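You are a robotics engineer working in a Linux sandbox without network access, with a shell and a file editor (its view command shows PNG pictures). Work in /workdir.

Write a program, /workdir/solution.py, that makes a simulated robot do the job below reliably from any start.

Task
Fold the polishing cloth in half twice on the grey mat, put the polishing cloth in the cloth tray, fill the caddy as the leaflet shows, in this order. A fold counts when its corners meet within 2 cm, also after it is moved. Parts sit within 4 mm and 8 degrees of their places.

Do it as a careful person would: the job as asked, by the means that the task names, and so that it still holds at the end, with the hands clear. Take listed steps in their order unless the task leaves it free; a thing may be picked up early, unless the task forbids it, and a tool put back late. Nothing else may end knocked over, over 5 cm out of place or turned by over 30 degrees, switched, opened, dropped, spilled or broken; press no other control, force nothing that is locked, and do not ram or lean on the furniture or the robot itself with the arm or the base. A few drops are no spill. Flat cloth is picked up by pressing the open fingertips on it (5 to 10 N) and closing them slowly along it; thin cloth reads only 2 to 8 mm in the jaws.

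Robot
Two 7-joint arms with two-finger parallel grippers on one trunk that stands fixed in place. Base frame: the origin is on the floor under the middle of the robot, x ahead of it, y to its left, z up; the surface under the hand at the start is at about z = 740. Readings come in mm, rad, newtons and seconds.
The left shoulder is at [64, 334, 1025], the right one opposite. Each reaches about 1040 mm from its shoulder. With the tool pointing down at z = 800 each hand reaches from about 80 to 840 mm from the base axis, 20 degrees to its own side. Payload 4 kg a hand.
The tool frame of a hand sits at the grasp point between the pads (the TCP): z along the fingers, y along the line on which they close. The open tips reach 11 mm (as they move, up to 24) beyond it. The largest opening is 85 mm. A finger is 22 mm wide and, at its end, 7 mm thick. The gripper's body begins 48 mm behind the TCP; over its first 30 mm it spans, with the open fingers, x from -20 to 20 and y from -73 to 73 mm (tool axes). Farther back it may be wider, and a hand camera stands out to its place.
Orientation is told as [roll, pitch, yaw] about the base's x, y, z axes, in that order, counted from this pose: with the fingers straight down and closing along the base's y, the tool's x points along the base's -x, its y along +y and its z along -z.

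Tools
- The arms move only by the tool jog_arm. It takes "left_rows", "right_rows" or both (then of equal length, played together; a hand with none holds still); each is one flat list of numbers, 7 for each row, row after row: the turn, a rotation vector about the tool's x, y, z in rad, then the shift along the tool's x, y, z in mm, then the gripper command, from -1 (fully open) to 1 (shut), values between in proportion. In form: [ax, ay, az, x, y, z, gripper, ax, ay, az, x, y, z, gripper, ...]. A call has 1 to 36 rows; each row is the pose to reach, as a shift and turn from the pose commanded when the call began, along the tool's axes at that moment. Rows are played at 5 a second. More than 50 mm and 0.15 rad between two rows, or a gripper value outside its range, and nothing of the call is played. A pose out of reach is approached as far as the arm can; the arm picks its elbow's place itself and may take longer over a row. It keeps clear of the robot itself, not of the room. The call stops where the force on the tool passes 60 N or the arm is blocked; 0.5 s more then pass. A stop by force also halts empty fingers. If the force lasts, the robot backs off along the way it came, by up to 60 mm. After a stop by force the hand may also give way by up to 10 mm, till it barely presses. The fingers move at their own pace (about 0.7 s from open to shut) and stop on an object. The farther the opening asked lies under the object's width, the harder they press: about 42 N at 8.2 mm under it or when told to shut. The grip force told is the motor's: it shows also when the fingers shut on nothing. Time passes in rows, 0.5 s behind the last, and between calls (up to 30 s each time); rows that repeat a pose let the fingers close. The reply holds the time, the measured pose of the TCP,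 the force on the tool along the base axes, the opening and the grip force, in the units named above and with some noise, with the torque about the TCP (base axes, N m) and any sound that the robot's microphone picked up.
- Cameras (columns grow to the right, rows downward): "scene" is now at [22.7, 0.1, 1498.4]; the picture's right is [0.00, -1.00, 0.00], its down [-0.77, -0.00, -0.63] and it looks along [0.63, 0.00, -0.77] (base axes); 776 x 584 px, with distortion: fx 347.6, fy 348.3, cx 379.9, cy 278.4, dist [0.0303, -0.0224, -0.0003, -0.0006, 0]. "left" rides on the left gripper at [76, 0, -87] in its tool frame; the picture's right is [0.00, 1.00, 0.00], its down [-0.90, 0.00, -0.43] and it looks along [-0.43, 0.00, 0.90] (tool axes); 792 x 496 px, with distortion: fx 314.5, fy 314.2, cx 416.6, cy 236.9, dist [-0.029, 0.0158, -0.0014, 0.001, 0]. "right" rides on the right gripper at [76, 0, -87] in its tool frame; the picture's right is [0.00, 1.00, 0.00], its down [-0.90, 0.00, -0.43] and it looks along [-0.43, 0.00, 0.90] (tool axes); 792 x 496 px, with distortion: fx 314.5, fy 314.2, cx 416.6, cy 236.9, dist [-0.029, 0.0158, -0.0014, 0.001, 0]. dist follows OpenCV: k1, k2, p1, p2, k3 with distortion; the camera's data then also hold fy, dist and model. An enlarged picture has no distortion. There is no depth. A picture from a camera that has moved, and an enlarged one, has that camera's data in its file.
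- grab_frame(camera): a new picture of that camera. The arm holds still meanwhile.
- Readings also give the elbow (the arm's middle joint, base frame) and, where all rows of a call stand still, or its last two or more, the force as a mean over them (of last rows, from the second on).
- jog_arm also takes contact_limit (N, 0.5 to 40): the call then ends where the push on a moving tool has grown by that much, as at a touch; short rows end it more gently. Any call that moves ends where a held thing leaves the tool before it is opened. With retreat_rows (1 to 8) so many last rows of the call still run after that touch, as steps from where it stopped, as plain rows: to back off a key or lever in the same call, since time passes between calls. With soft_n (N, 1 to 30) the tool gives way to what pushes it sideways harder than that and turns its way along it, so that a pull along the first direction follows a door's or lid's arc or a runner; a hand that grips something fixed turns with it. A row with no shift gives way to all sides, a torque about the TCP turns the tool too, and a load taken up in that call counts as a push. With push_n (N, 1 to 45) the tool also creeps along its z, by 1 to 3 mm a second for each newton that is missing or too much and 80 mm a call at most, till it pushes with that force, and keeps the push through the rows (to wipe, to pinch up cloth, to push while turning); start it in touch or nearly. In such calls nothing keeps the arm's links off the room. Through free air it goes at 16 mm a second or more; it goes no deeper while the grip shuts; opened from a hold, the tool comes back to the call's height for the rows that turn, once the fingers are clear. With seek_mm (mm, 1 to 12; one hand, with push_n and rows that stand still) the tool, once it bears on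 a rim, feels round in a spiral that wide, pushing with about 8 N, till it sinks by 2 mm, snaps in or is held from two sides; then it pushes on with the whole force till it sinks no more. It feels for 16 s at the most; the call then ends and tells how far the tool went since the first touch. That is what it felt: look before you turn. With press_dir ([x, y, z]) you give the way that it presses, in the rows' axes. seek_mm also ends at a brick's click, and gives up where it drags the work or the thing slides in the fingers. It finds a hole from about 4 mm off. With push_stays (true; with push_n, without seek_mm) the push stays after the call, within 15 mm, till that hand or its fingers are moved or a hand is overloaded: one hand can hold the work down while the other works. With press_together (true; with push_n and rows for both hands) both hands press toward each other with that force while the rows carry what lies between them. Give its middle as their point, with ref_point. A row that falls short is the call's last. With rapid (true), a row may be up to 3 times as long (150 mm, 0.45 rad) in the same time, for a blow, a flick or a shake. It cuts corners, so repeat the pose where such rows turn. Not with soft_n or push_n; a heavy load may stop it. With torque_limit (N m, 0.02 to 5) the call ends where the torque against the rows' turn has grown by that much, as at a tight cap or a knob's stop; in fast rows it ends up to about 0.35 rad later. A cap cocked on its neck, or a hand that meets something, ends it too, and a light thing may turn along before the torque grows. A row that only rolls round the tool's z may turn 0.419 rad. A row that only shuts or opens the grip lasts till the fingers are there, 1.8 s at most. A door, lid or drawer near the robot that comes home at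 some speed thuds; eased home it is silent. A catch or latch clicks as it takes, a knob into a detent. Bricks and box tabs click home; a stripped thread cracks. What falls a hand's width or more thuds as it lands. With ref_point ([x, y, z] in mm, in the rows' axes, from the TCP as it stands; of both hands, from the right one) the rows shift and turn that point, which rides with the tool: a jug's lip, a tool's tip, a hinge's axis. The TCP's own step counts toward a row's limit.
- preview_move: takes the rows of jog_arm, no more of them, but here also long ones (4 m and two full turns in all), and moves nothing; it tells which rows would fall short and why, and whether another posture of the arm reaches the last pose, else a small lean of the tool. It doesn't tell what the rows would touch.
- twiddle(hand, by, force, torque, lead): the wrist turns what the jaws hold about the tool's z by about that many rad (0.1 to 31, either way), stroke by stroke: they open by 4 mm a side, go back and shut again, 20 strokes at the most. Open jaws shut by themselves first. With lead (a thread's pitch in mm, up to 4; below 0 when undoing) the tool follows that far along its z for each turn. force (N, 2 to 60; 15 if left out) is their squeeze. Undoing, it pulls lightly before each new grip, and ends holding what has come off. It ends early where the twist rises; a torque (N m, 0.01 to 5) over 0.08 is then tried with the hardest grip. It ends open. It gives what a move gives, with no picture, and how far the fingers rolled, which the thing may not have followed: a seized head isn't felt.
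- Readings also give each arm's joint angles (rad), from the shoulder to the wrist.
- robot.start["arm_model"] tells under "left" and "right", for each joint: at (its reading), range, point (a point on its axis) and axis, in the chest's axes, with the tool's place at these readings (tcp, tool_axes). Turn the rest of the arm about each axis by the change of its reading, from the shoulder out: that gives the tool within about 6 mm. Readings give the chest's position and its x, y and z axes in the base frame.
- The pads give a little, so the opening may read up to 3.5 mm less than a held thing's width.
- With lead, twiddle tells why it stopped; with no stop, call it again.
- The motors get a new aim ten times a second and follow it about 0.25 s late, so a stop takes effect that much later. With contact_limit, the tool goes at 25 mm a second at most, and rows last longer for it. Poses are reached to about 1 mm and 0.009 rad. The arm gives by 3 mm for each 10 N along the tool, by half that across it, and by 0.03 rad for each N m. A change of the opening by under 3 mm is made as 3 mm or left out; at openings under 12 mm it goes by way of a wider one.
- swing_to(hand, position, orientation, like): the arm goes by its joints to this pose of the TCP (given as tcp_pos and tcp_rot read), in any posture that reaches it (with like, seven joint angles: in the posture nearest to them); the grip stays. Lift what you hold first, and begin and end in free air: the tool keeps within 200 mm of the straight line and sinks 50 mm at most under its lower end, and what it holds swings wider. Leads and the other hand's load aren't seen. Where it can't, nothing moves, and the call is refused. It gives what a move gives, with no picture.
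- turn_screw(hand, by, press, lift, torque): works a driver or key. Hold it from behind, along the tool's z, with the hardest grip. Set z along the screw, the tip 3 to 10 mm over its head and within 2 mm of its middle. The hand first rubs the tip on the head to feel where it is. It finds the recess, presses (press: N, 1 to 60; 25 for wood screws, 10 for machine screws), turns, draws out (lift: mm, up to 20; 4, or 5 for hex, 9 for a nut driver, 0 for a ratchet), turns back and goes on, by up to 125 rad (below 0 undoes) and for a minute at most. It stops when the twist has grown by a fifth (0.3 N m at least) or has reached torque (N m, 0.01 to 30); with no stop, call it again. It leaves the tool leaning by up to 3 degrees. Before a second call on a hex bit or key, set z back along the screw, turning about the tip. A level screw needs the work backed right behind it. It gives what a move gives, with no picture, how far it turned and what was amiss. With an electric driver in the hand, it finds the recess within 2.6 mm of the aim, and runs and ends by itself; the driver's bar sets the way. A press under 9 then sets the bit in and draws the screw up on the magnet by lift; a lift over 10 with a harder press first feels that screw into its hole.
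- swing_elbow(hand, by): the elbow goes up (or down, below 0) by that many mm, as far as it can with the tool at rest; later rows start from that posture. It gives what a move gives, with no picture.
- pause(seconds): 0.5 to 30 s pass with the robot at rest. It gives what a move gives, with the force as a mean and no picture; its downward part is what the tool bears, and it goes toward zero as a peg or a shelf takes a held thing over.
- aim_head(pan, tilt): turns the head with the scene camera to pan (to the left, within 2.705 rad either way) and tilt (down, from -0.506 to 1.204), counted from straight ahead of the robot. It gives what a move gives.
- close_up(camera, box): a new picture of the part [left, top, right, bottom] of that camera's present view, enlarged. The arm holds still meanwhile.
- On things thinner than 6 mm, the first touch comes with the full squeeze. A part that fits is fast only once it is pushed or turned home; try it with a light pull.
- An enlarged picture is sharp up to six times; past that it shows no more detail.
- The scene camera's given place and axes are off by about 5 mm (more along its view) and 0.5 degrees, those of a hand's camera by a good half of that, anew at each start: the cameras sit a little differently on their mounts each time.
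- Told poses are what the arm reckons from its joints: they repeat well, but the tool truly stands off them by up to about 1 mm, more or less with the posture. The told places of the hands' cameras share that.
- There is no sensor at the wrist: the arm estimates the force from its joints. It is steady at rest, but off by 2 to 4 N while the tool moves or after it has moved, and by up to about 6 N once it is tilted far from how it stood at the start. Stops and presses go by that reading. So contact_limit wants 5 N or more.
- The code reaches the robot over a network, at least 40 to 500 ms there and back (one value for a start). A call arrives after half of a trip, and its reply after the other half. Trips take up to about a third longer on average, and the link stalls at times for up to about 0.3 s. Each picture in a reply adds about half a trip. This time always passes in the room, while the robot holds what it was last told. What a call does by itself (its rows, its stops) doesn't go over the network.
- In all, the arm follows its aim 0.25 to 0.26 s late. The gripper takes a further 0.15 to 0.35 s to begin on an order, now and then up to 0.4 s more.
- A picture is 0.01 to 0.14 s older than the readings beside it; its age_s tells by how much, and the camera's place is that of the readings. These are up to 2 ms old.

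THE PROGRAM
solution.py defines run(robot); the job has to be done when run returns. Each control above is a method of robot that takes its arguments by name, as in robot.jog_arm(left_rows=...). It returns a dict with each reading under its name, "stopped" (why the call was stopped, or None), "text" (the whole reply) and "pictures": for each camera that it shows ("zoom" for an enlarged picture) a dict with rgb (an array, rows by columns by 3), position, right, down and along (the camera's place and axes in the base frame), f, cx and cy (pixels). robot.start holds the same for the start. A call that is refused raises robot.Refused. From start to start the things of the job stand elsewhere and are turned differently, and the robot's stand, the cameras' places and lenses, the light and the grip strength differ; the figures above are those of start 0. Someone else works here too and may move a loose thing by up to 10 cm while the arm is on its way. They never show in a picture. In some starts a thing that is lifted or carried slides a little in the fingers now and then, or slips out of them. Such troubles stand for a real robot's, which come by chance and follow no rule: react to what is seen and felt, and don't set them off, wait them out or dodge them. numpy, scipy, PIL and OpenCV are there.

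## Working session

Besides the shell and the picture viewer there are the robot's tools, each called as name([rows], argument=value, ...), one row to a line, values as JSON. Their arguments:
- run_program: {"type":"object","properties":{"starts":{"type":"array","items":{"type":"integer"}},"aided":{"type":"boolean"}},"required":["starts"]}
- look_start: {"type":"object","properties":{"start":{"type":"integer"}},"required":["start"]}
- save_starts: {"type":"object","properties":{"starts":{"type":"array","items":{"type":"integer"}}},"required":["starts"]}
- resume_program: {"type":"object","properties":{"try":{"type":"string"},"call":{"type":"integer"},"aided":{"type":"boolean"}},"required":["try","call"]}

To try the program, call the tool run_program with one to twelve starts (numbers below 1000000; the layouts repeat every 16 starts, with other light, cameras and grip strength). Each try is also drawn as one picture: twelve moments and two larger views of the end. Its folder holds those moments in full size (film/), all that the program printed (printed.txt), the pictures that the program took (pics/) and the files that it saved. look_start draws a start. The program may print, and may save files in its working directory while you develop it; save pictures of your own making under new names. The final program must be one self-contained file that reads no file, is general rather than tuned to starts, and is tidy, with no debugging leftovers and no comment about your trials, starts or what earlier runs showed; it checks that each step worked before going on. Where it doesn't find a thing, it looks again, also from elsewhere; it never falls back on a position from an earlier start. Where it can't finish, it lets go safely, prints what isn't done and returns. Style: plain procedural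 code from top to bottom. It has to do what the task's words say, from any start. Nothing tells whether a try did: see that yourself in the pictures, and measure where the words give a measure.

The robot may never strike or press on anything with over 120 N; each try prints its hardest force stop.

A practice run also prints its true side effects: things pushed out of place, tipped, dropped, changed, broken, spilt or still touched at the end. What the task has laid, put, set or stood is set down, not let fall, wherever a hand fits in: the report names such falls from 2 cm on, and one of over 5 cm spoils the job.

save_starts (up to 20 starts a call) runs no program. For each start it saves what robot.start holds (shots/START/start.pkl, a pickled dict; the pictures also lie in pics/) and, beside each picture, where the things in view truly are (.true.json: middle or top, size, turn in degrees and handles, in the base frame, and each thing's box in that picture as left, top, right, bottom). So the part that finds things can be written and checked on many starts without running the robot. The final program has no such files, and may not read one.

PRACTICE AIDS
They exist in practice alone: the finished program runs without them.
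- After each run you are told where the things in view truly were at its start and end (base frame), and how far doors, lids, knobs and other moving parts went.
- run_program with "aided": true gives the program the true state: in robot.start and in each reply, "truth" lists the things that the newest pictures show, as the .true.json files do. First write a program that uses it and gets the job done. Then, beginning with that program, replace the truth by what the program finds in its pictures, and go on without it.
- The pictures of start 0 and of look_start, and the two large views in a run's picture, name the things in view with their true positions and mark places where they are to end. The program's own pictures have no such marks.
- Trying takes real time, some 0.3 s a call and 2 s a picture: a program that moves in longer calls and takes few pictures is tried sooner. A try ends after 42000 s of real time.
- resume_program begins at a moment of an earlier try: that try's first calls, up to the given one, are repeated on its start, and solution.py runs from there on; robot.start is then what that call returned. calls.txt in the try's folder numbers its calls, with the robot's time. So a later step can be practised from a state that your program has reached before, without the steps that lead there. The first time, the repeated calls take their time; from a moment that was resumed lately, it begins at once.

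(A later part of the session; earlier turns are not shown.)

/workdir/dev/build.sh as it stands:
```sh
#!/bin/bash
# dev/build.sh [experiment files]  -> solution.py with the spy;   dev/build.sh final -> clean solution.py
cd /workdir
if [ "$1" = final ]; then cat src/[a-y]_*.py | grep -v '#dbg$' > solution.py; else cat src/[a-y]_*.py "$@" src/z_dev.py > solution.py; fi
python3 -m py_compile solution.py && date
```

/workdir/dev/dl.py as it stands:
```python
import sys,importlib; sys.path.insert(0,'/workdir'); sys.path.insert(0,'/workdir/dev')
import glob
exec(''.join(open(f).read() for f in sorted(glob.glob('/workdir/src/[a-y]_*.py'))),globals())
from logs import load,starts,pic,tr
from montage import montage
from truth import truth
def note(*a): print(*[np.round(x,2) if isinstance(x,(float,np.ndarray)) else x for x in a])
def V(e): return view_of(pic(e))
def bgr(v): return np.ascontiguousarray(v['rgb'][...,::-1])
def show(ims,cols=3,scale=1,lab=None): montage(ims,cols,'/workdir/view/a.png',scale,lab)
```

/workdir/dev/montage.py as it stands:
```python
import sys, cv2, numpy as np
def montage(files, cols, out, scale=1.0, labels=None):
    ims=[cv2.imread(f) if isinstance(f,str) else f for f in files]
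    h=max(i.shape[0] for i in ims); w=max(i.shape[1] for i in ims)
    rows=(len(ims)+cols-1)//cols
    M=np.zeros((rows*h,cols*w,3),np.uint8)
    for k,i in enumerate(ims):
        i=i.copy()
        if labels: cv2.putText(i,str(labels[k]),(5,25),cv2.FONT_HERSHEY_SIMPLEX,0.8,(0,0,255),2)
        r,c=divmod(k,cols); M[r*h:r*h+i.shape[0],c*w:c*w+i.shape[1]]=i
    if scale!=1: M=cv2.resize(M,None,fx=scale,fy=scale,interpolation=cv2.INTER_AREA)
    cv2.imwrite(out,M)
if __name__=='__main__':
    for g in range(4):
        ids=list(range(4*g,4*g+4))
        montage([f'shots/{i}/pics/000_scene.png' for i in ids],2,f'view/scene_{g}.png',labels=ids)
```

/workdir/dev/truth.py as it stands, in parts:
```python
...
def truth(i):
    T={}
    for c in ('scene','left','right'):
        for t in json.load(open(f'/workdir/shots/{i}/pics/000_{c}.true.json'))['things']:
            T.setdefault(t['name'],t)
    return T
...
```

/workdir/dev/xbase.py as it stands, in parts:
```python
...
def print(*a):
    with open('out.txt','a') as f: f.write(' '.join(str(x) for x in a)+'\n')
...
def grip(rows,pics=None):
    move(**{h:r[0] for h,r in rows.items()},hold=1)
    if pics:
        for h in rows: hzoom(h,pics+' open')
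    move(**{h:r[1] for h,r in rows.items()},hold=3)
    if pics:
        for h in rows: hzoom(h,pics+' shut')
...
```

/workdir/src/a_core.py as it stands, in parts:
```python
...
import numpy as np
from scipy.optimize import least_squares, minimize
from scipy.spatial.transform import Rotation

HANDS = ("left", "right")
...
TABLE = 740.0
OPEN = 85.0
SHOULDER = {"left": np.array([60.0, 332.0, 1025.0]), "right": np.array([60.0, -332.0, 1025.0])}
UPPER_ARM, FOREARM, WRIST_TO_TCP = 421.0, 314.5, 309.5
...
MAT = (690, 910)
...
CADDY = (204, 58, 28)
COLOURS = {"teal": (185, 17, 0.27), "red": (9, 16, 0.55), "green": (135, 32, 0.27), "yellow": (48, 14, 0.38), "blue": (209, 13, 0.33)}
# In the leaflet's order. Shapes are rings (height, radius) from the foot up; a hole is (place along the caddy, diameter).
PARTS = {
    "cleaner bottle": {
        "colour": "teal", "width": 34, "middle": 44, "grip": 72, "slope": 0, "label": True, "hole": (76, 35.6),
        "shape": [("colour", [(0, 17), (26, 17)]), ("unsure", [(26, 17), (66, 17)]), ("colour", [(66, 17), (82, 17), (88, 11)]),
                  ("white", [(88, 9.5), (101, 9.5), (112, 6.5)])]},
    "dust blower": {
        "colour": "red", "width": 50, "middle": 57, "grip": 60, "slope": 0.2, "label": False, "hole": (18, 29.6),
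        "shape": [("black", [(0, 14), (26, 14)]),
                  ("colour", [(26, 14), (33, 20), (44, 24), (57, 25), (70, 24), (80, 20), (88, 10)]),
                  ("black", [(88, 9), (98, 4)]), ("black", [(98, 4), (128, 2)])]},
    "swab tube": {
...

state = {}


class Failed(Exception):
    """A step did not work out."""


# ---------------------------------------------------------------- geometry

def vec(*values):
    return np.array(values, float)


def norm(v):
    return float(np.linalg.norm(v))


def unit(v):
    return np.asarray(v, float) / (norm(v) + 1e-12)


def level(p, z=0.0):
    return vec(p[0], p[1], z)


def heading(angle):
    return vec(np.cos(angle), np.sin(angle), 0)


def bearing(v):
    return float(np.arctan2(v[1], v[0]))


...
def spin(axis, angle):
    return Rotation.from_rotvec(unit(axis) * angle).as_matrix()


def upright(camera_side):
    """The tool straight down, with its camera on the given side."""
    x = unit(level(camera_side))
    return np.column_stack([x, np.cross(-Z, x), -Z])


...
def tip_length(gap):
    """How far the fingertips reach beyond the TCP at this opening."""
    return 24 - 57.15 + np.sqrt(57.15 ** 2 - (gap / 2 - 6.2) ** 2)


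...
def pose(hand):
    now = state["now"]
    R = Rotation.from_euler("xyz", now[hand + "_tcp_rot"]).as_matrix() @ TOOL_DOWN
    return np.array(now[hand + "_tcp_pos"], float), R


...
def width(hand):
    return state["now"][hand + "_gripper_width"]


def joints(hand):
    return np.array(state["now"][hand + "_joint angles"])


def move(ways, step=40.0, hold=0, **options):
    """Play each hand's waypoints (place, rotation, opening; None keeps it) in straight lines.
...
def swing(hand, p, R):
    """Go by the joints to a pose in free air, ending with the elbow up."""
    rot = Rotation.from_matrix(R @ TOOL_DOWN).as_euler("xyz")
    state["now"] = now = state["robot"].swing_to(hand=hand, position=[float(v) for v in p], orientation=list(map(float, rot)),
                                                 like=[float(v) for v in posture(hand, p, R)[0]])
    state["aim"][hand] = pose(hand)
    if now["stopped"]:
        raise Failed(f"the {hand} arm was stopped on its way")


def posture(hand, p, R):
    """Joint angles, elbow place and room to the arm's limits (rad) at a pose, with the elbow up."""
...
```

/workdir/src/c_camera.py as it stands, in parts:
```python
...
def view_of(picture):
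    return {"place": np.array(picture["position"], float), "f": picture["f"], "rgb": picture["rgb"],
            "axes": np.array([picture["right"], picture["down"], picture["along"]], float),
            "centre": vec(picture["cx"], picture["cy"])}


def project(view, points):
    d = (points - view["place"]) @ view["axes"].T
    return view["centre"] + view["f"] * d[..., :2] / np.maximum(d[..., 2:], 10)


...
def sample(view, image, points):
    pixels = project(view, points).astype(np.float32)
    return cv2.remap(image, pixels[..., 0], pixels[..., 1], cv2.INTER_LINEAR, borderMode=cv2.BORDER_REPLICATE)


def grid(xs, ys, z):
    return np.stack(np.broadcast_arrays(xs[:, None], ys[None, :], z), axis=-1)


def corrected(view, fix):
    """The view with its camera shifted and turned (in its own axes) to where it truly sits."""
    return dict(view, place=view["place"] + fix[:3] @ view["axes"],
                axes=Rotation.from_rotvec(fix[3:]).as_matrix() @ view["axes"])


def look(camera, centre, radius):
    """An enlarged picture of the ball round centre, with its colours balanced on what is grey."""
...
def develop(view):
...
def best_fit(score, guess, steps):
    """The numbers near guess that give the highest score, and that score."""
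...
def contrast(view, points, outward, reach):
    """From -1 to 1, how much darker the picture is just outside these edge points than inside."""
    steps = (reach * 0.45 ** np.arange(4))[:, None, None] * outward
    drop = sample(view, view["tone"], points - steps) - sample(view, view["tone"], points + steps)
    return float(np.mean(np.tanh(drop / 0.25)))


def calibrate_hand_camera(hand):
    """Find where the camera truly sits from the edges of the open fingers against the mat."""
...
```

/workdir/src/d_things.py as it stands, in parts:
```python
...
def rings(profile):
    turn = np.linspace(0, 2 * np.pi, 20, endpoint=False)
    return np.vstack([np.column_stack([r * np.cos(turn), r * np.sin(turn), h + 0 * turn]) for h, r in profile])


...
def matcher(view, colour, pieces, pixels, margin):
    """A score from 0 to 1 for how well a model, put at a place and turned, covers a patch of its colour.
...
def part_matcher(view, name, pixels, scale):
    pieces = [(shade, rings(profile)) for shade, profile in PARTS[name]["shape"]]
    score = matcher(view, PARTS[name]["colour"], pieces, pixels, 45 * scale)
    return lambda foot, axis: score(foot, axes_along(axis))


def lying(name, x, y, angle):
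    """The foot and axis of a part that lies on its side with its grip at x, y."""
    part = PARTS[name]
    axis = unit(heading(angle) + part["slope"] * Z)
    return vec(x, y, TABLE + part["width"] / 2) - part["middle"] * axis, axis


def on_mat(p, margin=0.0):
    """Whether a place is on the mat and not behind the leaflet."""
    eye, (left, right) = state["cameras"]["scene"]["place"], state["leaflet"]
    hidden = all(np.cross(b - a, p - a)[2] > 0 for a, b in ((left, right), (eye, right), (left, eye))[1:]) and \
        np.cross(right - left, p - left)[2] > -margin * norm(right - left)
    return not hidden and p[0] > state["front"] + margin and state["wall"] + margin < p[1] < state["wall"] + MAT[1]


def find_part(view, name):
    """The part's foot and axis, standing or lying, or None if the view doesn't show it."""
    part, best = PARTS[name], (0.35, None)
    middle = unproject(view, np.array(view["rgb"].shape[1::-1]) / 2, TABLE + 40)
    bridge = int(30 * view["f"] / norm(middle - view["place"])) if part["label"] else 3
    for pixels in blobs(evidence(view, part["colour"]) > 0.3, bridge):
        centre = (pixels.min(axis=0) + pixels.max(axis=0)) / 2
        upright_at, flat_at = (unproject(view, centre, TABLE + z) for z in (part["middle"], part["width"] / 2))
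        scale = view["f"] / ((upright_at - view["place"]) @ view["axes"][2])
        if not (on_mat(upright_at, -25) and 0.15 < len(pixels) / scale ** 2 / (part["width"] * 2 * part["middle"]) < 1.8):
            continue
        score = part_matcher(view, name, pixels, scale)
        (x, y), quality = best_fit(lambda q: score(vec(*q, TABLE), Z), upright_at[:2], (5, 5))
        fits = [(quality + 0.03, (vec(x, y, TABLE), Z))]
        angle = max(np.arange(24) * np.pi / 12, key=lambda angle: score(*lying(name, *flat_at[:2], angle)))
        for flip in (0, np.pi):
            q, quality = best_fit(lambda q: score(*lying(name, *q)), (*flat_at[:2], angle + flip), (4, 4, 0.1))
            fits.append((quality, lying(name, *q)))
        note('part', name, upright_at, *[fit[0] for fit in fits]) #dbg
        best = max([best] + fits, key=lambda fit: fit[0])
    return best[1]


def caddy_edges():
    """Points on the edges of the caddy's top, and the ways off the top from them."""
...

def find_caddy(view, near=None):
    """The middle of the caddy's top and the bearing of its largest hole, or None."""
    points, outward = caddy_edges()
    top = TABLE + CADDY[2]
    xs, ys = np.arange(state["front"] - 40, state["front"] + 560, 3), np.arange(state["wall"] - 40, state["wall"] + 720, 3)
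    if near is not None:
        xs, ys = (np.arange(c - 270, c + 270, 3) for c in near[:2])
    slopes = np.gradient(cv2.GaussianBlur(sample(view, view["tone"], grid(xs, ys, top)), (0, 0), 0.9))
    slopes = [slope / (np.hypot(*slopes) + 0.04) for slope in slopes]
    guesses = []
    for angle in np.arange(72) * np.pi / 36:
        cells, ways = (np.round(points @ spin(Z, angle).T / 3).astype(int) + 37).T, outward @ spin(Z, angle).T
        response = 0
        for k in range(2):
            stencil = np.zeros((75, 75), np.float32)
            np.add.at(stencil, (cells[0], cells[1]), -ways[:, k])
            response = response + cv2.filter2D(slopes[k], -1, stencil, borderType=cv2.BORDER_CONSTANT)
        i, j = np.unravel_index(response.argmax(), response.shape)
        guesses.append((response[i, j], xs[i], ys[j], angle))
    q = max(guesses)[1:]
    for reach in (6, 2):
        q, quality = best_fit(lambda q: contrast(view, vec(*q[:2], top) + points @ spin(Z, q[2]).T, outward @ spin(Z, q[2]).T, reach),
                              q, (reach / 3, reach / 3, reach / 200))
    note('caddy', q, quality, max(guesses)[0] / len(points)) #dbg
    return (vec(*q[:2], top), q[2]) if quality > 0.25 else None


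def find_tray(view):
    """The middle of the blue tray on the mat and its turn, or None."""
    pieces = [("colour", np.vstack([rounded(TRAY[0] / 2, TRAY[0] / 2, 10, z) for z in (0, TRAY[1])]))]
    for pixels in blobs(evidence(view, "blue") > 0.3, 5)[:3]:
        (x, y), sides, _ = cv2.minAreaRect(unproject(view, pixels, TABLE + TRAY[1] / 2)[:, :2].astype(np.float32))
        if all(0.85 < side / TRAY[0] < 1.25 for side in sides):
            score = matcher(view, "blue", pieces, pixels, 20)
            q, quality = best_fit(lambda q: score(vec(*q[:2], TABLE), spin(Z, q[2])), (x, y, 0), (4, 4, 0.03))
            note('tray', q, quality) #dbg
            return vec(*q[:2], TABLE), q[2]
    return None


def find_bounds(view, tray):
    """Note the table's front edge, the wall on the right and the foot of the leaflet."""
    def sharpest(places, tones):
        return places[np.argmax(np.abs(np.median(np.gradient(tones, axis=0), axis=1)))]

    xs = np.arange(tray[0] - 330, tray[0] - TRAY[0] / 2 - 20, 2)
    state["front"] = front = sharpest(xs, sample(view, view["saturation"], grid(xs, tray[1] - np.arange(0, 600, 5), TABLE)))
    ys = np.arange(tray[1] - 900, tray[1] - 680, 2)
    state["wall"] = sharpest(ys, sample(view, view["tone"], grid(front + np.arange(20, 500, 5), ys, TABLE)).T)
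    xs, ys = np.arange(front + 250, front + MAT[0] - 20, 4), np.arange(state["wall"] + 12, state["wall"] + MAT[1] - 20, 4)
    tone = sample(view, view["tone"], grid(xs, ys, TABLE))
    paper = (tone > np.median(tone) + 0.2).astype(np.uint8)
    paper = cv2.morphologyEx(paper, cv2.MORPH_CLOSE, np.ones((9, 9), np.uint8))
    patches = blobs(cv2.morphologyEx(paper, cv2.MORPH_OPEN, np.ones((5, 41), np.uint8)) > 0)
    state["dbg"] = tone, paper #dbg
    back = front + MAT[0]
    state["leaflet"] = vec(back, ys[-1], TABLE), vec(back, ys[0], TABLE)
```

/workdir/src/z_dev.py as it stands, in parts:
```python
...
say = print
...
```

View /workdir/view/a.png

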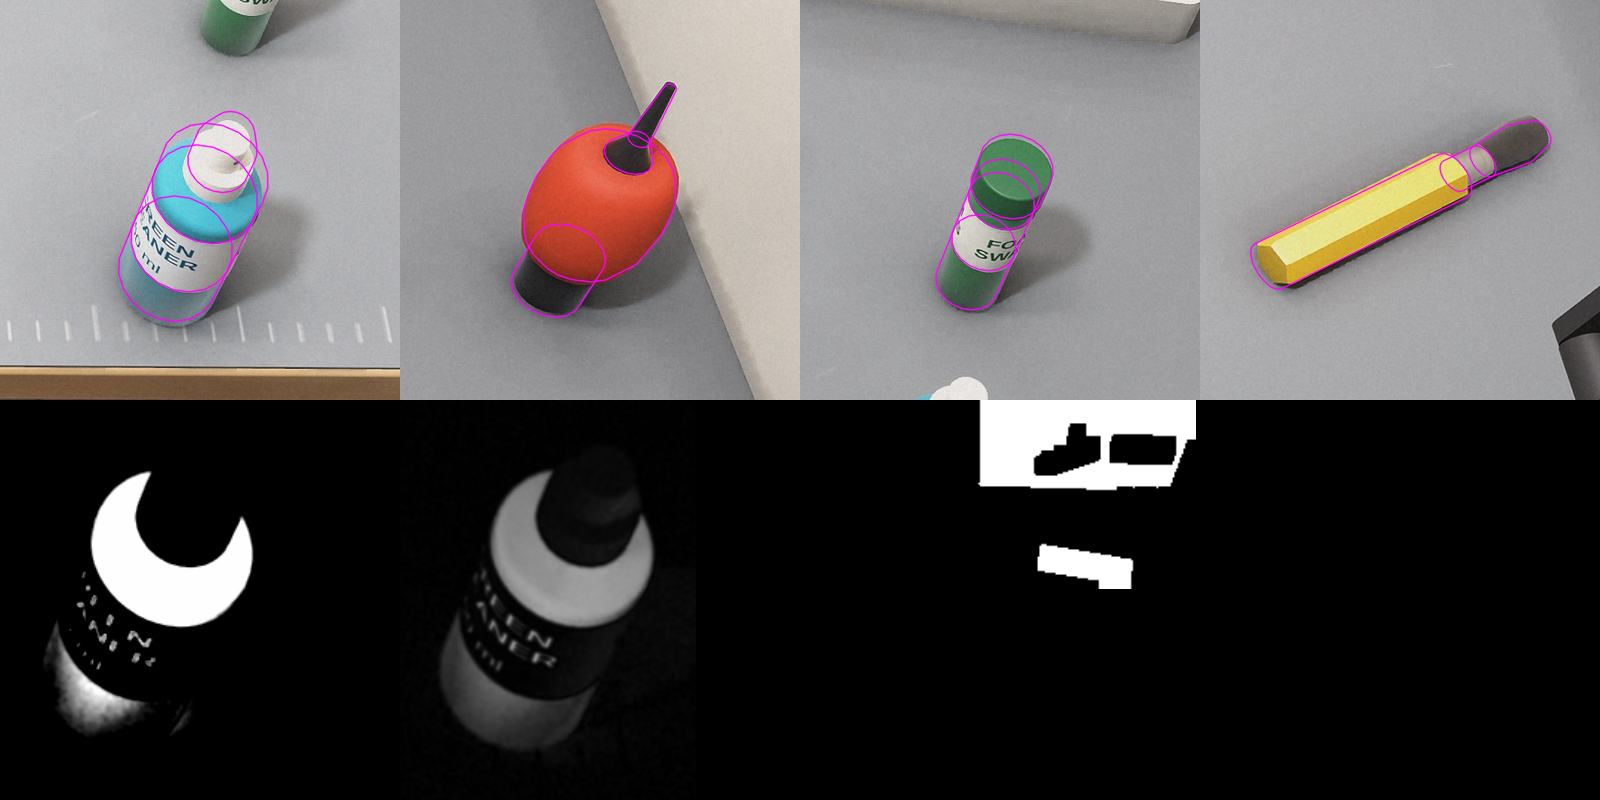

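```bash
cd /workdir; python3 - <<'E'
s=open('src/a_core.py').read()
s=s.replace('"teal": (185, 17, 0.27)','"teal": (187, 19, 0.17)').replace('"green": (135, 32, 0.27)','"green": (135, 32, 0.2)')
s=s.replace('''[(66, 17), (82, 17), (88, 11)]),
                  ("white", [(88, 9.5), (101, 9.5), (112, 6.5)])]},''','''[(66, 17), (75, 17), (81, 11)]),
                  ("white", [(81, 9.5), (97, 9.5), (112, 6.5)])]},''')
s=s.replace('[(26, 14), (33, 20), (44, 24), (57, 25), (70, 24), (80, 20), (88, 10)]','[(26, 14), (33, 20), (44, 24), (57, 25), (70, 24.5), (81, 21), (89, 13)]').replace('("black", [(88, 9), (98, 4)])','("black", [(89, 9), (98, 4)])')
s=s.replace('"grip": 60, "slope": 0.2,','"grip": 59, "slope": 0.2,')
s=s.replace('''state = {}
''','''HOLE_DEPTH = 22

state = {}
''',1).replace('}\n\nHOLE_DEPTH','}\nHOLE_DEPTH')
s=s.replace('''class Failed(Exception):
    """A step did not work out."""
''','''class Failed(Exception):
    """A step did not work out."""


def need(condition, trouble):
    if not condition:
        raise Failed(trouble)
''')
s=s.replace('''    if now["stopped"]:
        raise Failed(f"the {hand} arm was stopped on its way")
''','''    need(not now["stopped"], f"the {hand} arm was stopped on its way")
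''')
open('src/a_core.py','w').write(s)
s=open('src/d_things.py').read()
i=s.index('def on_mat'); j=s.index('def find_part')
s=s[:i]+'''def on_mat(p, margin=0.0):
    """Whether a place is on the mat and not behind the leaflet."""
    eye, (left, right) = state["cameras"]["scene"]["place"], state["leaflet"]
    hidden = all(np.cross(unit(level(b - a)), p - a)[2] > -max(margin, 0) for a, b in ((left, right), (eye, right), (left, eye)))
    return not hidden and p[0] > state["front"] + margin and state["wall"] + margin < p[1] < state["wall"] + MAT[1]


'''+s[j:]
i=s.index('    state["dbg"] = tone')
s=s[:i]+'''    patches = [patch for patch in patches if np.ptp(patch[:, 0]) > 70]
    need(patches, "the leaflet is not to be seen")
    columns, rows = patches[0].T
    foot = np.array([(xs[rows[columns == k].min()], ys[k], TABLE) for k in np.unique(columns)])
    lines = [(p, heading(angle)) for p in foot[::3] for angle in np.arange(-0.4, 0.41, 0.02)]
    p, normal = max(lines, key=lambda line: np.sum(np.abs((foot - line[0]) @ line[1]) < 5))
    foot = foot[np.abs((foot - p) @ normal) < 8]
    state["leaflet"] = foot[-1], foot[0]
'''
s=s.replace("np.arange(front + 250, front + MAT[0] - 20, 4)","np.arange(front + 300, front + MAT[0] - 20, 4)")
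# faster caddy search
s=s.replace("np.arange(state[\"front\"] - 40, state[\"front\"] + 560, 3), np.arange(state[\"wall\"] - 40, state[\"wall\"] + 720, 3)","np.arange(state[\"front\"] - 20, state[\"front\"] + 560, 4), np.arange(state[\"wall\"] - 20, state[\"wall\"] + 720, 4)")
s=s.replace("np.arange(c - 270, c + 270, 3)","np.arange(c - 220, c + 220, 4)").replace(".T / 3).astype(int) + 37)",".T / 4).astype(int) + 28)").replace("(75, 75)","(57, 57)").replace("(0, 0), 0.9))","(0, 0), 0.7))")
open('src/d_things.py','w').write(s)
E
cat > src/e_paths.py <<'E'


# ---------------------------------------------------------------- keeping clear

def hand_spheres(gap):
    """The hand and wrist as balls (x, y, z, radius) in the tool's frame; the fingertips come first."""
    reach, half = tip_length(gap), gap / 2
    pairs = [(5, half + 3.5, reach - 6, 6), (-5, half + 3.5, reach - 6, 6), (0, half + 5, reach - 22, 12),
             (0, half + 14, reach - 45, 16), (0, 31 + half / 2, -62, 21), (0, 14, -68, 20), (58, 28, -168, 30)]
    single = [(0, 0, -118, 40), (0, 0, -160, 46), (0, 0, -205, 46), (0, 0, -255, 48), (80, 0, -98, 30), (55, 0, -130, 26)]
    return np.array([(x, side * y, z, r) for x, y, z, r in pairs for side in (1, -1)] + single)


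def part_spheres(name, foot, axis):
    heights, radii = np.array([ring for _, profile in PARTS[name]["shape"] for ring in profile]).T
    along = np.linspace(8, heights[-1] - 6, 9)
    return np.column_stack([foot + along[:, None] * axis, np.interp(along, heights, radii) + 1])


def caddy_spheres(middle, angle):
    points = np.array([(x, y, -14) for x in np.linspace(-88, 88, 11) for y in (-15, 0, 15)])
    return np.column_stack([middle + points @ spin(Z, angle).T, np.full(len(points), 16)])


def hole(name):
    """The middle of the floor of the part's hole."""
    middle, angle = state["caddy"]
    return middle + PARTS[name]["hole"][0] * heading(angle) - HOLE_DEPTH * Z


def obstacles(*without):
    """The leaflet, the caddy and the parts as balls."""
    left, right = state["leaflet"]
    back = np.cross(unit(left - right), Z)
    spheres = [[(*(left + (right - left) * k + (15 + 0.3 * z) * back + z * Z), 18)
                for k in np.linspace(0.04, 0.96, 12) for z in range(20, 280, 35)]]
    if "caddy" not in without:
        spheres.append(caddy_spheres(*state["caddy"]))
    spheres += [part_spheres(name, *place) for name, place in state["parts"].items() if name not in without]
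    spheres += [part_spheres(name, hole(name), Z) for name in state["seated"] if name not in without]
    return np.vstack(spheres)


def distance(spheres, others):
    return float(np.min(cdist(spheres[:, :3], others[:, :3]) - spheres[:, 3:] - others[:, 3]))


def clearance(hand, p, R, gap, others, load=None):
    """How far the arm and its load keep from the room; far below zero where it can't reach."""
    _, elbow, room = posture(hand, p, R)
    if room < 0.08:
        return -100 + 100 * room
    own = hand_spheres(gap) if load is None else np.vstack([hand_spheres(gap), load])
    own[:, :3] = p + own[:, :3] @ R.T
    arm = np.column_stack([np.linspace(p - WRIST_TO_TCP * R[:, 2], elbow, 4), np.full(4, 58)])
    above = np.min(own[6:20, 2] - own[6:20, 3]) - TABLE
    own = np.vstack([own, arm])
    return min(distance(own, others), np.min(own[:, 1] - own[:, 3]) - state["wall"], above)


def turn_between(first, second):
    return Rotation.from_matrix(second @ first.T).as_rotvec()


def open_air(hand, p, R, height):
    """A place for the hand, near p, that is high and well away from the wall and the leaflet."""
    wrist_side = max(WRIST_TO_TCP * R[1, 2] - 70, 0)
    spot = vec(min(p[0], state["front"] + 300), max(p[1], state["wall"] + 200 + wrist_side), height)
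    shifts = sorted((vec(x, y, 0) for x in range(-400, 401, 25) for y in (0, 50, 100)), key=norm)
    return next((spot + shift for shift in shifts if posture(hand, spot + shift, R)[2] > 0.2), spot)


def go(hand, p, R, gap, others, load):
    """Go to a pose by the lowest way that is clear."""
    p0, R0 = state["aim"][hand]
    turn = turn_between(R0, R)

    def clear(way):
        poses = [(a + (b - a) * k, Rotation.from_rotvec(turn * (s + (t - s) * k)).as_matrix() @ R0)
                 for (a, s), (b, t) in zip([(p0, 0)] + way, way) for k in np.linspace(0, 1, 2 + int(norm(b - a) / 25))]
        return min(clearance(hand, *at, gap, others, load) for at in poses)

    wanted = min(15, clearance(hand, p0, R0, gap, others, load), clearance(hand, p, R, gap, others, load)) - 2
    ways = [[(level(p0, max(p0[2], z)), 0), (level(p, max(p[2], z)), 1)] for z in (0, max(p0[2], p[2]), 900, 940, 980)]
    for z in (900, 990):
        first, last = open_air(hand, p0, R0, max(p0[2], z)), open_air(hand, p, R, max(p[2], z))
        ways += [[(last, 1)], [(first, 0), (last, 1)], [(level(p0, first[2]), 0), (first, 0), (last, 1), (level(p, last[2]), 1)]]
    best = (-np.inf, None)
    for way in ways:
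        best = max(best, (clear(way + [(p, 1)]), way), key=lambda option: option[0])
        if best[0] > wanted:
            break
    note('go', p, best[0], wanted, [w[0] for w in best[1]]) #dbg
    need(best[0] > min(wanted, 0) - 5, f"there is no clear way for the {hand} hand")
    way = [(a, Rotation.from_rotvec(turn * s).as_matrix() @ R0, gap) for a, s in best[1] if min(norm(a - p0), norm(a - p)) > 1]
    need(move({hand: way + [(p, R, gap)]}, step=45 if load is None else 30, hold=1), f"the {hand} hand was stopped on its way")


def travel(hand, p, R, gap, carried=None):
    """Go to a pose round whatever is in the way; large turns are made high up, by the joints."""
    others, load = obstacles(carried), state["load"] if carried else None
    p0, R0 = state["aim"][hand]
    angles, elbow, _ = posture(hand, p0, R0)
    strayed = norm(state["now"][hand + "_elbow"] - elbow) > 70
    wound = abs(posture(hand, p, R)[0][6] - joints(hand)[6]) > 2.2
    if strayed or wound or norm(turn_between(R0, R)) > 0.75:
        height = 1010 if carried else 970
        if p0[2] < height - 5 or p0[1] < state["wall"] + 160:
            go(hand, open_air(hand, p0, R0, height), R0, state["gap"][hand], others, load)
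        swing(hand, open_air(hand, p, R, max(height, p[2])), R)
    go(hand, p, R, gap, others, load)


def park(hand):
    """Take the hand to where it hides nothing of the mat from the head."""
    p = vec(215, -320, 1000) if hand == "right" else vec(300, 420, 1000)
    if norm(state["aim"][hand][0] - p) > 10:
        travel(hand, p, upright(X), state["gap"][hand])
E
cat > src/f_parts.py <<'E'


# ---------------------------------------------------------------- the parts and the caddy

def survey():
    """Find the caddy and the loose parts with the head, and from above where that fails."""
    for hand in HANDS:
        park(hand)
    missing = ["caddy"] + [name for name in PARTS if name not in state["seated"]]
    for spot in (None, (100, 200), (330, 200), (200, 480)):
        if spot is None:
            view = look("scene", vec(state["front"] + 210, state["wall"] + 370, TABLE), 310)
        else:
            p = vec(min(state["front"] + spot[0], 640), state["wall"] + spot[1], 1020)
            travel("right", p, upright(X), state["gap"]["right"])
            view = look("right", level(p, TABLE), 300)
        for name in list(missing):
            place = find_caddy(view) if name == "caddy" else find_part(view, name)
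            if place is not None:
                (state if name == "caddy" else state["parts"])[name] = place
                missing.remove(name)
        if not missing:
            break
    note('survey', missing, state.get('caddy'), *[x for p in state['parts'].values() for x in p]) #dbg
    need("caddy" not in missing, "the caddy is not to be seen")
    for name in missing:
        state["parts"].pop(name, None)


def grip_poses(name, foot, axis, lean, flip, depth=0.0):
    """Poses that hold the part with the tool leaning off its axis; the jaws close level."""
    if axis[2] > 0.9:
        sides = [heading(angle) for angle in np.arange(24) * np.pi / 12]
    else:
        sides = [unit(np.cross(axis, np.cross(axis, Z)))]
    point = foot + PARTS[name]["grip"] * axis
    for side in sides:
        z = np.sin(lean) * side - np.cos(lean) * axis
        x = flip * (np.cos(lean) * side + np.sin(lean) * axis)
        yield point - depth * z, np.column_stack([x, np.cross(z, x), z])


def best_pose(poses, gap, others, near, rise):
    """The pose with most room round it and above it, and its merit."""
    def merit(p, R):
        room = min(clearance("right", p, R, gap, others), 18)
        if room > -20:
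            room = min(room, clearance("right", p + rise * Z, R, gap, others))
        return room + 10 * min(posture("right", p, R)[2], 0.45) - 1.5 * norm(turn_between(near, R))
    return max(((merit(p, R), p, R) for p, R in poses), key=lambda option: option[0])


def plan_grip(name, goal_axis, goal_foot):
    """The best way to take the part and bring it to its goal: merit, lean, flip, depth and the pose to take it."""
    part, (foot, axis) = PARTS[name], state["parts"][name]
    others, gap = obstacles(name), part["width"] + 20
    tall = part["shape"][-1][1][-1][0] - part["grip"] > 45
    if axis[2] > 0.9:
        leans = (0.55, 0.75) if tall else (0, 0.3, 0.55, 0.75)
    else:
        leans = (0.8, 1.0, 1.2) if goal_axis[2] > 0.9 else (np.pi / 2, 1.25, 1.9)
    plans = []
    for lean in leans:
        for flip in (1, -1) if lean else (1,):
            poses, depth = list(grip_poses(name, foot, axis, lean, flip)), 0.0
            if axis[2] < 0.9:
                p, R = poses[0]
                lowest = p[2] + tip_length(part["width"]) * R[2, 2] - 9 * abs(R[2, 0])
                depth = max(TABLE + 2 - lowest, 0) / -R[2, 2]
                poses = [(p - depth * R[:, 2], R)]
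            taking, p, R = best_pose(poses, gap, others, upright(X), 100)
            placing = best_pose(grip_poses(name, goal_foot, goal_axis, lean, flip, depth), gap - 6, others, R, 70)[0]
            plans.append((min(taking, placing) + 0.2 * max(taking, placing) - 5 * lean + flip, lean, flip, depth, p, R))
    return max(plans, key=lambda plan: plan[0])


def take(name, goal_axis, goal_foot):
    """Pick a part up, after a close look at it. Returns the lean, flip and depth of the grip."""
    part = PARTS[name]
    gap = part["width"] + 20
    for _ in range(4):
        merit, lean, flip, depth, p, R = plan_grip(name, goal_axis, goal_foot)
        note('plan', name, merit, lean, flip, depth, p, R[:, 2], R[:, 0]) #dbg
        need(merit > -8, f"the {name} can't be reached")
        travel("right", p + 100 * Z, R, gap)
        old_foot, old_axis = state["parts"][name]
        old_point = old_foot + part["grip"] * old_axis
        place = find_part(look("right", old_foot + 55 * old_axis, 95), name)
        need(place is not None, f"the {name} is not where it was")
        foot, axis = state["parts"][name] = place
        point = foot + part["grip"] * axis
        if norm(point - old_point) < 14 and axis @ old_axis > 0.98:
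            break
    else:
        raise Failed(f"the {name} won't stay put")
    R = spin(Z, 0 if axis[2] > 0.9 else bearing(axis) - bearing(old_axis)) @ R
    p = point - depth * R[:, 2]
    need(move({"right": [(p + 95 * Z, R)]}), "the hand was stopped")
    need(move({"right": (p,)}, hold=1, contact_limit=9), f"the hand met something on its way to the {name}")
    move({"right": (None, None, part["width"] - 5)}, hold=4)
    note('took', name, foot, axis, width('right'), state['now']['right_finger_force']) #dbg
    need(width("right") > part["width"] - 4.6 and state["now"]["right_finger_force"] > 8, f"the jaws missed the {name}")
    state["held"] = name, R.T @ (foot - p), R.T @ axis
    state["load"] = part_spheres(*state["held"])
    del state["parts"][name]
    need(move({"right": (p + 22 * Z,)}, step=15), f"the {name} slipped")
    return lean, flip, depth


def check_grip(view):
    """See how the held part sits in the jaws now."""
    name, foot, axis = state["held"]
    p, R = pose("right")
    point = foot + PARTS[name]["grip"] * axis

    def shifted(q):
        turned = spin(Y, q[3]) @ spin(np.cross(Y, axis), q[4]) @ axis
        return point + q[:3] - PARTS[name]["grip"] * turned, turned

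    spheres = part_spheres(name, p + R @ foot, R @ axis)
    pixels = np.clip(project(view, spheres[:, :3]), 0, np.array(view["rgb"].shape[1::-1]) - 1)
    score = part_matcher(view, name, pixels, 0.9 * view["f"] / norm(p - view["place"]))

    def likely(q):
        new_foot, new_axis = shifted(q)
        return score(p + R @ new_foot, R @ new_axis) - 0.01 * np.sum(np.log1p((q / vec(2, 1, 2, 0.03, 0.01)) ** 2))

    q, quality = max((best_fit(likely, np.zeros(5), size * vec(1, 0.5, 1, 0.02, 0.005)) for size in (1, 6)), key=lambda fit: fit[1])
    note('grip', name, q[:3], np.degrees(q[3:]), quality, likely(np.zeros(5))) #dbg
    need(quality > 0.3, f"the {name} is not in the jaws as it should be")
    state["held"] = name, *shifted(q)


def holding_pose(R, goal_foot):
    """The pose near R that has the held part upright with its foot at the goal."""
    _, foot, axis = state["held"]
    tipped = np.cross(R @ axis, Z)
    R = spin(tipped, np.arcsin(norm(tipped))) @ R
    return goal_foot - R @ foot, R


def let_go():
    """Open the jaws and draw the hand up."""
    name, state["held"] = state["held"][0], None
    move({"right": (None, None, min(width("right") + 15, OPEN))}, hold=3)
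    p, R = state["aim"]["right"]
    rise = next(z for z in (100, 85, 70, 55, 0) if z == 0 or posture("right", p + z * Z, R)[2] > 0.05)
    need(move({"right": (p + rise * Z,)}, step=20, hold=1), f"the hand was stopped as it left the {name}")


def is_seated(view, name):
    """Whether the view shows the part upright in its hole."""
    shape = [(shade, [(max(h, HOLE_DEPTH), r) for h, r in profile]) for shade, profile in PARTS[name]["shape"]]
    foot = hole(name)
    pixels = np.clip(project(view, part_spheres(name, foot, Z)[:, :3]), 0, np.array(view["rgb"].shape[1::-1]) - 1)
    margin = 32 * view["f"] / norm(foot - view["place"])
    score = matcher(view, PARTS[name]["colour"], [(shade, rings(profile)) for shade, profile in shape], pixels, margin)
    shift, quality = best_fit(lambda q: score(foot + level(q), np.eye(3)), (0, 0), (2, 2))
    note('seated', name, shift, quality) #dbg
    return quality > 0.4 and norm(shift) < 6


def insert(name, lean, flip, depth):
    """Bring the held part over its hole, line it up by sight and push it home."""
    R, rim = None, HOLE_DEPTH * Z
    for _ in range(7):
        if R is None:
            poses = grip_poses(name, hole(name), Z, lean, flip, depth)
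            R = best_pose(poses, PARTS[name]["width"] + 14, obstacles(), state["aim"]["right"][1], 70)[2]
            travel("right", *holding_pose(R, hole(name) + rim + 14 * Z), state["gap"]["right"], name)
        view, old = look("right", hole(name) + rim + 15 * Z, 85), hole(name)
        caddy = find_caddy(view, state["caddy"][0])
        if caddy is None:
            caddy = find_caddy(look("scene", state["caddy"][0], 200), state["caddy"][0])
        need(caddy is not None, "the caddy is not where it was")
        state["caddy"] = caddy
        check_grip(view)
        if norm(hole(name) - old) > 14:
            R = None
            continue
        p, R = holding_pose(R, hole(name) + rim + 4 * Z)
        far = norm(level(p - pose("right")[0])) > 3
        need(move({"right": (p + 6 * Z * far, R)}, step=10, hold=2), f"the {name} slipped")
        if far:
            continue
        lag = level(p - pose("right")[0])
        home = p - rim - 4 * Z
        move({"right": [(p + lag,), (home + lag - 6 * Z,)]}, step=4, contact_limit=6)
        note('down', name, lag, pose('right')[0] - home, state['now']['right_wrist_force']) #dbg
        if pose("right")[0][2] > home[2] + 5:
            move({"right": (None,)}, hold=3, push_n=14, seek_mm=4, press_dir=[float(v) for v in -R[2]])
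            note('sought', name, pose('right')[0] - home) #dbg
        need(width("right") > PARTS[name]["width"] - 4.6, f"the {name} slipped")
        if pose("right")[0][2] < home[2] + 8:
            let_go()
            view = look("right", hole(name) + 50 * Z, 110)
            state["caddy"] = find_caddy(view, state["caddy"][0]) or state["caddy"]
            need(is_seated(view, name), f"the {name} is not in its hole")
            state["seated"].append(name)
            return
        need(move({"right": (p + 10 * Z, R)}, step=10, hold=1), f"the {name} slipped")
    raise Failed(f"the {name} won't go into its hole")


def free_spots(name, allowed):
    """Places on the mat where the part could be set down with room round it, the nearest first."""
    others = obstacles(name)
    here = state["parts"][name][0] if name in state["parts"] else pose("right")[0]
    spots = grid(state["front"] + np.arange(45, 460, 20), state["wall"] + np.arange(55, 640, 20), TABLE).reshape(-1, 3)
    spots = [p for p in spots if on_mat(p, 40) and allowed(p)]
    room = [distance(np.array([[*p + z * Z, PARTS[name]["width"] / 2] for z in (14, 60)]), others) for p in spots]
    costs = [norm(level(p - here)) + 6 * max(60 - r, 0) + max(norm(level(p - SHOULDER["right"])) - 620, 0) * 3
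             + 3 * max(state["wall"] + 110 - p[1], 0) for p, r in zip(spots, room)]
    return [spots[k] for k in np.argsort(costs) if room[k] > 15]


def set_down(name, p, R):
    """Lower the held thing onto the mat at this pose and leave it."""
    travel("right", p + 22 * Z, R, state["gap"]["right"], name)
    move({"right": (p - 12 * Z,)}, step=5, contact_limit=5)
    need(pose("right")[0][2] < p[2] + 17, f"the {name} met something as it was lowered")
    move({"right": (pose("right")[0],)})
    let_go()


def shift_part(name, goals):
    """Move a part to the first of these places (foot, axis) that the hand can manage."""
    foot, axis = next((goal for goal in goals if plan_grip(name, goal[1], goal[0])[0] > 5), (None, None))
    need(foot is not None, f"there is no place to put the {name}")
    lean, flip, depth = take(name, axis, foot)
    poses = grip_poses(name, foot, axis, lean, flip, depth)
    set_down(name, *best_pose(poses, PARTS[name]["width"] + 14, obstacles(), state["aim"]["right"][1], 70)[1:])
    state["parts"][name] = foot, axis


def fill_hole(name):
    """Put a part into its hole. One that lies badly for that is first turned in the open."""
    survey()
    need(name in state["parts"], f"the {name} is not to be seen")
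    if state["parts"][name][1][2] < 0.9 and plan_grip(name, Z, hole(name))[0] < 8:
        others = obstacles(name)
        goals = [lying(name, *p[:2], np.pi * 0.85) for p in free_spots(name, lambda p: p[1] > state["wall"] + 300)]
        shift_part(name, [goal for goal in goals if distance(part_spheres(name, *goal), others) > 60][:4])
    insert(name, *take(name, Z, hole(name)))
E
cat > src/x_run.py <<'E'


# ---------------------------------------------------------------- the job

def get_ready(robot):
    """Bring the arms into a known posture, find the things and tune the cameras to the arms."""
    start = robot.start
    state.update(robot=robot, now=start, gap=dict.fromkeys(HANDS, OPEN), held=None, parts={}, seated=[], cameras={},
                 fix=dict.fromkeys((*HANDS, "scene"), np.zeros(6)))
    state["aim"] = {hand: pose(hand) for hand in HANDS}
    for hand in HANDS:
        view, (p, R) = view_of(start["pictures"][hand]), pose(hand)
        state["cameras"][hand] = dict(view, place=R.T @ (view["place"] - p), axes=view["axes"] @ R)
    robot.aim_head(pan=0, tilt=0.9)
    state["cameras"]["scene"] = view_of(robot.grab_frame(camera="scene")["pictures"]["scene"])
    move({"left": (vec(400, 300, 1020),), "right": (vec(430, -230, 1020),)})
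    swing("left", vec(300, 420, 1000), upright(X))
    swing("right", vec(380, -260, 1000), upright(X))
    move({"right": (vec(215, -320, 1000),)}, hold=1)
    view = look("scene", vec(560, -60, TABLE), 480)
    tray = find_tray(view)
    need(tray is not None, "the tray is not to be seen")
    state["tray"] = tray[0]
    find_bounds(view, tray[0])
    note('bounds', state['front'], state['wall'], *state['leaflet']) #dbg
    survey()
    calibrate()


def calibrate():
    """Tune the hand cameras on the fingers, then the head's on where they see the tray and the caddy."""
    for _ in range(3):
        before = state["tray"], state["caddy"][0]
        travel("left", vec(min(before[0][0], 600), before[0][1], 960), upright(X), OPEN)
        travel("right", vec(min(before[1][0], 640) - 50, max(before[1][1], state["wall"] + 130), 930), upright(X), OPEN)
        tuned = [calibrate_hand_camera(hand) for hand in HANDS]
        close = find_tray(look("left", before[0], 175)), find_caddy(look("right", before[1], 130), before[1])
        for hand in HANDS:
            park(hand)
        view = look("scene", (before[0] + before[1]) / 2, 380)
        seen = find_tray(view), find_caddy(view)
        need(seen[0] and seen[1], "the tray or the caddy is not to be seen")
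        state["tray"], state["caddy"] = seen[0][0], seen[1]
        if all(tuned) and all(close) and all(norm(a[0] - b) < 4 for a, b in zip(seen, before)):
            break
    else:
        raise Failed("the cameras can't be tuned")
    true, pixels = np.array([place for place, _ in close]), project(view, np.array([place for place, _ in seen]))
    doubt = vec(3, 3, 6, 0.005, 0.005, 0.005)
    state["fix"]["scene"] = doubt * least_squares(
        lambda q: np.append((project(corrected(view, q * doubt), true) - pixels) * 2, q), np.zeros(6)).x
    state["tray"], state["caddy"] = true[0], close[1]
    find_bounds(corrected(view, state["fix"]["scene"]), true[0])
    note('calib', true, state['fix']['scene'][:3], state['fix']['scene'][3:] * 1000, state['front'], state['wall']) #dbg


def free_hands():
    """After a mishap: set down what is held, open the jaws and lift the hands."""
    for hand in HANDS:
        state["aim"][hand] = pose(hand)
    if state["held"] and width("right") > state["gap"]["right"] + 0.4:
        name, foot, axis = state["held"]
        p, R = pose("right")
        move({"right": (p + 30 * Z,)}, step=15)
        spot = free_spots(name, lambda spot: True)[0]
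        set_down(name, spot - R @ foot, R)
    state["held"] = None
    for hand in HANDS:
        p, R = state["aim"][hand]
        if p[2] < 860:
            move({hand: [(p + 2 * Z, None, min(width(hand) + 15, OPEN)), (p + 2 * Z,), (p + 90 * Z,)]}, step=20)


def attempt(step, *arguments, tries=4):
    """Do a step, starting it afresh after a mishap."""
    for _ in range(tries):
        try:
            return step(*arguments)
        except (Failed, state["robot"].Refused) as trouble:
            note('FAILED', step.__name__, *arguments, trouble) #dbg
            last = str(trouble)
            free_hands()
    raise Failed(last)
E
sed -i 's/^from scipy.spatial.transform import Rotation/from scipy.spatial.distance import cdist\nfrom scipy.spatial.transform import Rotation/' src/a_core.py
cat > dev/g2.py <<'E'
def experiment(robot):
    get_ready(robot)
    for name in PARTS:
        try: attempt(fill_hole,name,tries=3)
        except Failed as e: say('gave up',name,e)
    park('right'); look('scene',state['caddy'][0]+40*Z,130)
E
dev/build.sh dev/g2.py
cat > /tmp/m.py <<'E'
exec(open('/workdir/dev/dl.py').read())
import time
L={e['n']:e for e in load(12,7)}
state['cameras']={'scene':V(L[2])}
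v=develop(V(L[9])); tray=find_tray(v); find_bounds(v,tray[0]); print(state['leaflet'])
t=time.time(); find_caddy(v); print(time.time()-t)
for i in range(16):
    T=truth(i); m=vec(*T['grey mat']['top']); state.update(front=m[0]-345,wall=m[1]-458,seated=[],parts={})
    state['leaflet']=vec(m[0]+155,m[1]+15,740),vec(m[0]+155,m[1]-365,740)
    c=T['four-hole caddy']; state['caddy']=level(c['centre'],768),np.radians(c['yaw']+90)
    for n in PARTS:
        t=T[n]; ax=Z if t['tilt']<10 else heading(np.radians(t['yaw']+180))
        state['parts'][n]=(level(t['centre'],740),Z) if t['tilt']<10 else (vec(*t['centre'])-62.5*ax,ax)
    out=[]; t=time.time()
    for n in PARTS:
        pl=plan_grip(n,Z,hole(n)); out.append(f'{n[:6]} m{pl[0]:.0f} l{pl[1]} f{pl[2]}'); del state['parts'][n]; state['seated'].append(n)
    print(i,out,round(time.time()-t,1))
E
python3 /tmp/m.py
```

```text
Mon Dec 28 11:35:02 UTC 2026
tray [ 5.2195e+02  3.0017e+02 -2.0000e-02] 0.96
(array([ 889.94888011, -197.83465453,  740.        ]), array([ 889.94888011, -481.83465453,  740.        ]))
caddy [ 577.88 -228.94    4.55] 0.67 0.85178983
1.7334072589874268
0 ['cleane m9 l0.55 f1', 'dust b m18 l0.55 f-1', 'swab t m27 l0 f1', 'lens b m-6 l1.2 f1'] 1.0
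1 ['cleane m28 l0 f1', 'dust b m21 l0.55 f-1', 'swab t m26 l0 f1', 'lens b m18 l1.2 f1'] 1.0
2 ['cleane m28 l0 f1', 'dust b m11 l0.75 f1', 'swab t m27 l0 f1', 'lens b m5 l1.0 f-1'] 1.0
3 ['cleane m28 l0 f1', 'dust b m16 l0.55 f1', 'swab t m27 l0 f1', 'lens b m13 l1.2 f1'] 1.0
4 ['cleane m25 l0.3 f1', 'dust b m6 l0.55 f1', 'swab t m15 l0.3 f-1', 'lens b m-3 l1.0 f-1'] 1.2
5 ['cleane m23 l0.55 f1', 'dust b m24 l0.55 f1', 'swab t m27 l0 f1', 'lens b m19 l1.2 f1'] 0.9
6 ['cleane m23 l0.55 f1', 'dust b m22 l0.55 f1', 'swab t m28 l0 f1', 'lens b m10 l1.2 f1'] 0.9
7 ['cleane m26 l0 f1', 'dust b m23 l0.55 f1', 'swab t m26 l0 f1', 'lens b m-53 l1.2 f1'] 1.0
8 ['cleane m7 l0.3 f-1', 'dust b m23 l0.55 f1', 'swab t m25 l0 f1', 'lens b m-46 l1.2 f1'] 0.9
9 ['cleane m28 l0 f1', 'dust b m20 l0.55 f1', 'swab t m26 l0 f1', 'lens b m-32 l1.2 f1'] 0.8
10 ['cleane m27 l0 f1', 'dust b m8 l0.75 f1', 'swab t m28 l0 f1', 'lens b m-69 l1.2 f1'] 1.0
11 ['cleane m23 l0.3 f-1', 'dust b m4 l0.55 f1', 'swab t m14 l0.3 f-1', 'lens b m-29 l1.2 f1'] 0.8
12 ['cleane m25 l0.3 f1', 'dust b m9 l0.55 f1', 'swab t m11 l0.3 f-1', 'lens b m-83 l1.2 f1'] 0.8
13 ['cleane m22 l0.3 f-1', 'dust b m20 l0.75 f1', 'swab t m28 l0 f1', 'lens b m5 l1.2 f-1'] 0.8
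14 ['cleane m22 l0.3 f-1', 'dust b m21 l0.55 f1', 'swab t m15 l0.3 f-1', 'lens b m10 l1.2 f1'] 0.7
15 ['cleane m28 l0 f1', 'dust b m20 l0.75 f1', 'swab t m28 l0 f1', 'lens b m10 l1.2 f1'] 0.8
```

```bash
cd /workdir; python3 - <<'E'
s=open('src/d_things.py').read()
s=s.replace("paper = (tone > np.median(tone) + 0.2).astype(np.uint8)","paper = (tone > np.percentile(tone, 35) + 0.25).astype(np.uint8)")
i=s.index('def find_caddy'); j=s.index('def find_tray')
s=s[:i]+'''def fit_caddy(view, middle, angle):
    """Match the caddy's edges near a guess. Returns its place and how well they match."""
    points, outward = caddy_edges()

    def score(q, reach):
        turn = spin(Z, q[2]).T
        return contrast(view, level(q, TABLE + CADDY[2]) + points @ turn, outward @ turn, reach)

    q = (*middle[:2], angle)
    for reach in (7, 2):
        q, quality = best_fit(lambda q: score(q, reach), q, (reach / 3, reach / 3, reach / 200))
    note('caddy', q, quality) #dbg
    return (level(q, TABLE + CADDY[2]), q[2]), quality


def find_caddy(view):
    """The middle of the caddy's top and the bearing of its largest hole, or None."""
    if "caddy" in state:
        place, quality = fit_caddy(view, *state["caddy"])
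        if quality > 0.42:
            return place
    points, outward = caddy_edges()
    xs, ys = state["front"] + np.arange(-100, 620, 4), state["wall"] + np.arange(-100, 800, 4)
    cells = grid(xs, ys, TABLE + CADDY[2])
    slopes = np.gradient(cv2.GaussianBlur(sample(view, view["tone"], cells), (0, 0), 0.7))
    pixels = project(view, cells)
    shown = np.all((pixels > 0) & (pixels < view["rgb"].shape[1::-1]), axis=-1)
    spectra = rfft2(shown * np.array(slopes) / (np.hypot(*slopes) + 0.04))
    guesses = []
    for angle in np.arange(90) * np.pi / 45:
        turn, stencil = spin(Z, angle).T, np.zeros((2, len(xs), len(ys)), np.float32)
        rows, columns, _ = np.round(points @ turn / 4).astype(int).T
        stencil[:, rows, columns] = -(outward @ turn).T[:2]
        response = irfft2(np.sum(spectra * rfft2(stencil).conj(), axis=0), stencil.shape[1:])
        guesses.append((response.max(), cells.reshape(-1, 3)[response.argmax()], angle))
    place, quality = fit_caddy(view, *max(guesses, key=lambda guess: guess[0])[1:])
    return place if quality > 0.25 and on_mat(place[0]) else None


'''+s[j:]
open('src/d_things.py','w').write(s)
import re
for f in ('src/f_parts.py','src/x_run.py'):
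    s=open(f).read()
    s=s.replace('find_caddy(view, state["caddy"][0])','find_caddy(view)').replace('200), state["caddy"][0])','200))').replace('130), before[1])','130))')
    open(f,'w').write(s)
s=open('src/a_core.py').read(); s=s.replace('from scipy.optimize','from scipy.fft import irfft2, rfft2\nfrom scipy.optimize'); open('src/a_core.py','w').write(s)
E
head -6 /tmp/m.py > /tmp/m2.py; cat >> /tmp/m2.py <<'E'
state['caddy']=find_caddy(v); t=time.time(); find_caddy(develop(V(L[18]))); print(time.time()-t)
del state['caddy']; find_caddy(develop(V(L[18])))
E
python3 /tmp/m2.py; dev/build.sh dev/g2.py
```

```text
tray [ 5.2195e+02  3.0017e+02 -2.0000e-02] 0.96
(array([ 889.94888011, -197.83465453,  740.        ]), array([ 889.94888011, -481.83465453,  740.        ]))
caddy [ 577.91 -228.95    4.55] 0.67
0.13960719108581543
caddy [ 577.91 -228.95    4.55] 0.67
caddy [ 586.44 -225.88    4.55] 0.52
0.08121752738952637
caddy [ 586.44 -225.9     4.55] 0.52
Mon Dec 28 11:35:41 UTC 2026
```

```bash
cd /workdir; head -4 /tmp/m.py > /tmp/m2.py; cat >> /tmp/m2.py <<'E'
v=develop(V(L[9])); xs,ys=np.arange(600,970,4),np.arange(-480,390,4); tone=sample(v,v['tone'],grid(xs,ys,740))
print(np.percentile(tone,[10,35,50,80,90])); print(np.round(tone[40:80:2,70],2))
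E
python3 /tmp/m2.py
```

```text
[-0.3018042  -0.0544153  -0.02074916  0.1373192   0.27739683]
[-0.35 -0.02  0.19  0.23  0.26  0.28  0.19 -0.05 -0.06 -0.1   0.11  0.12
 -0.61 -1.13 -1.03 -0.98 -0.41  0.1   0.31  0.3 ]
```

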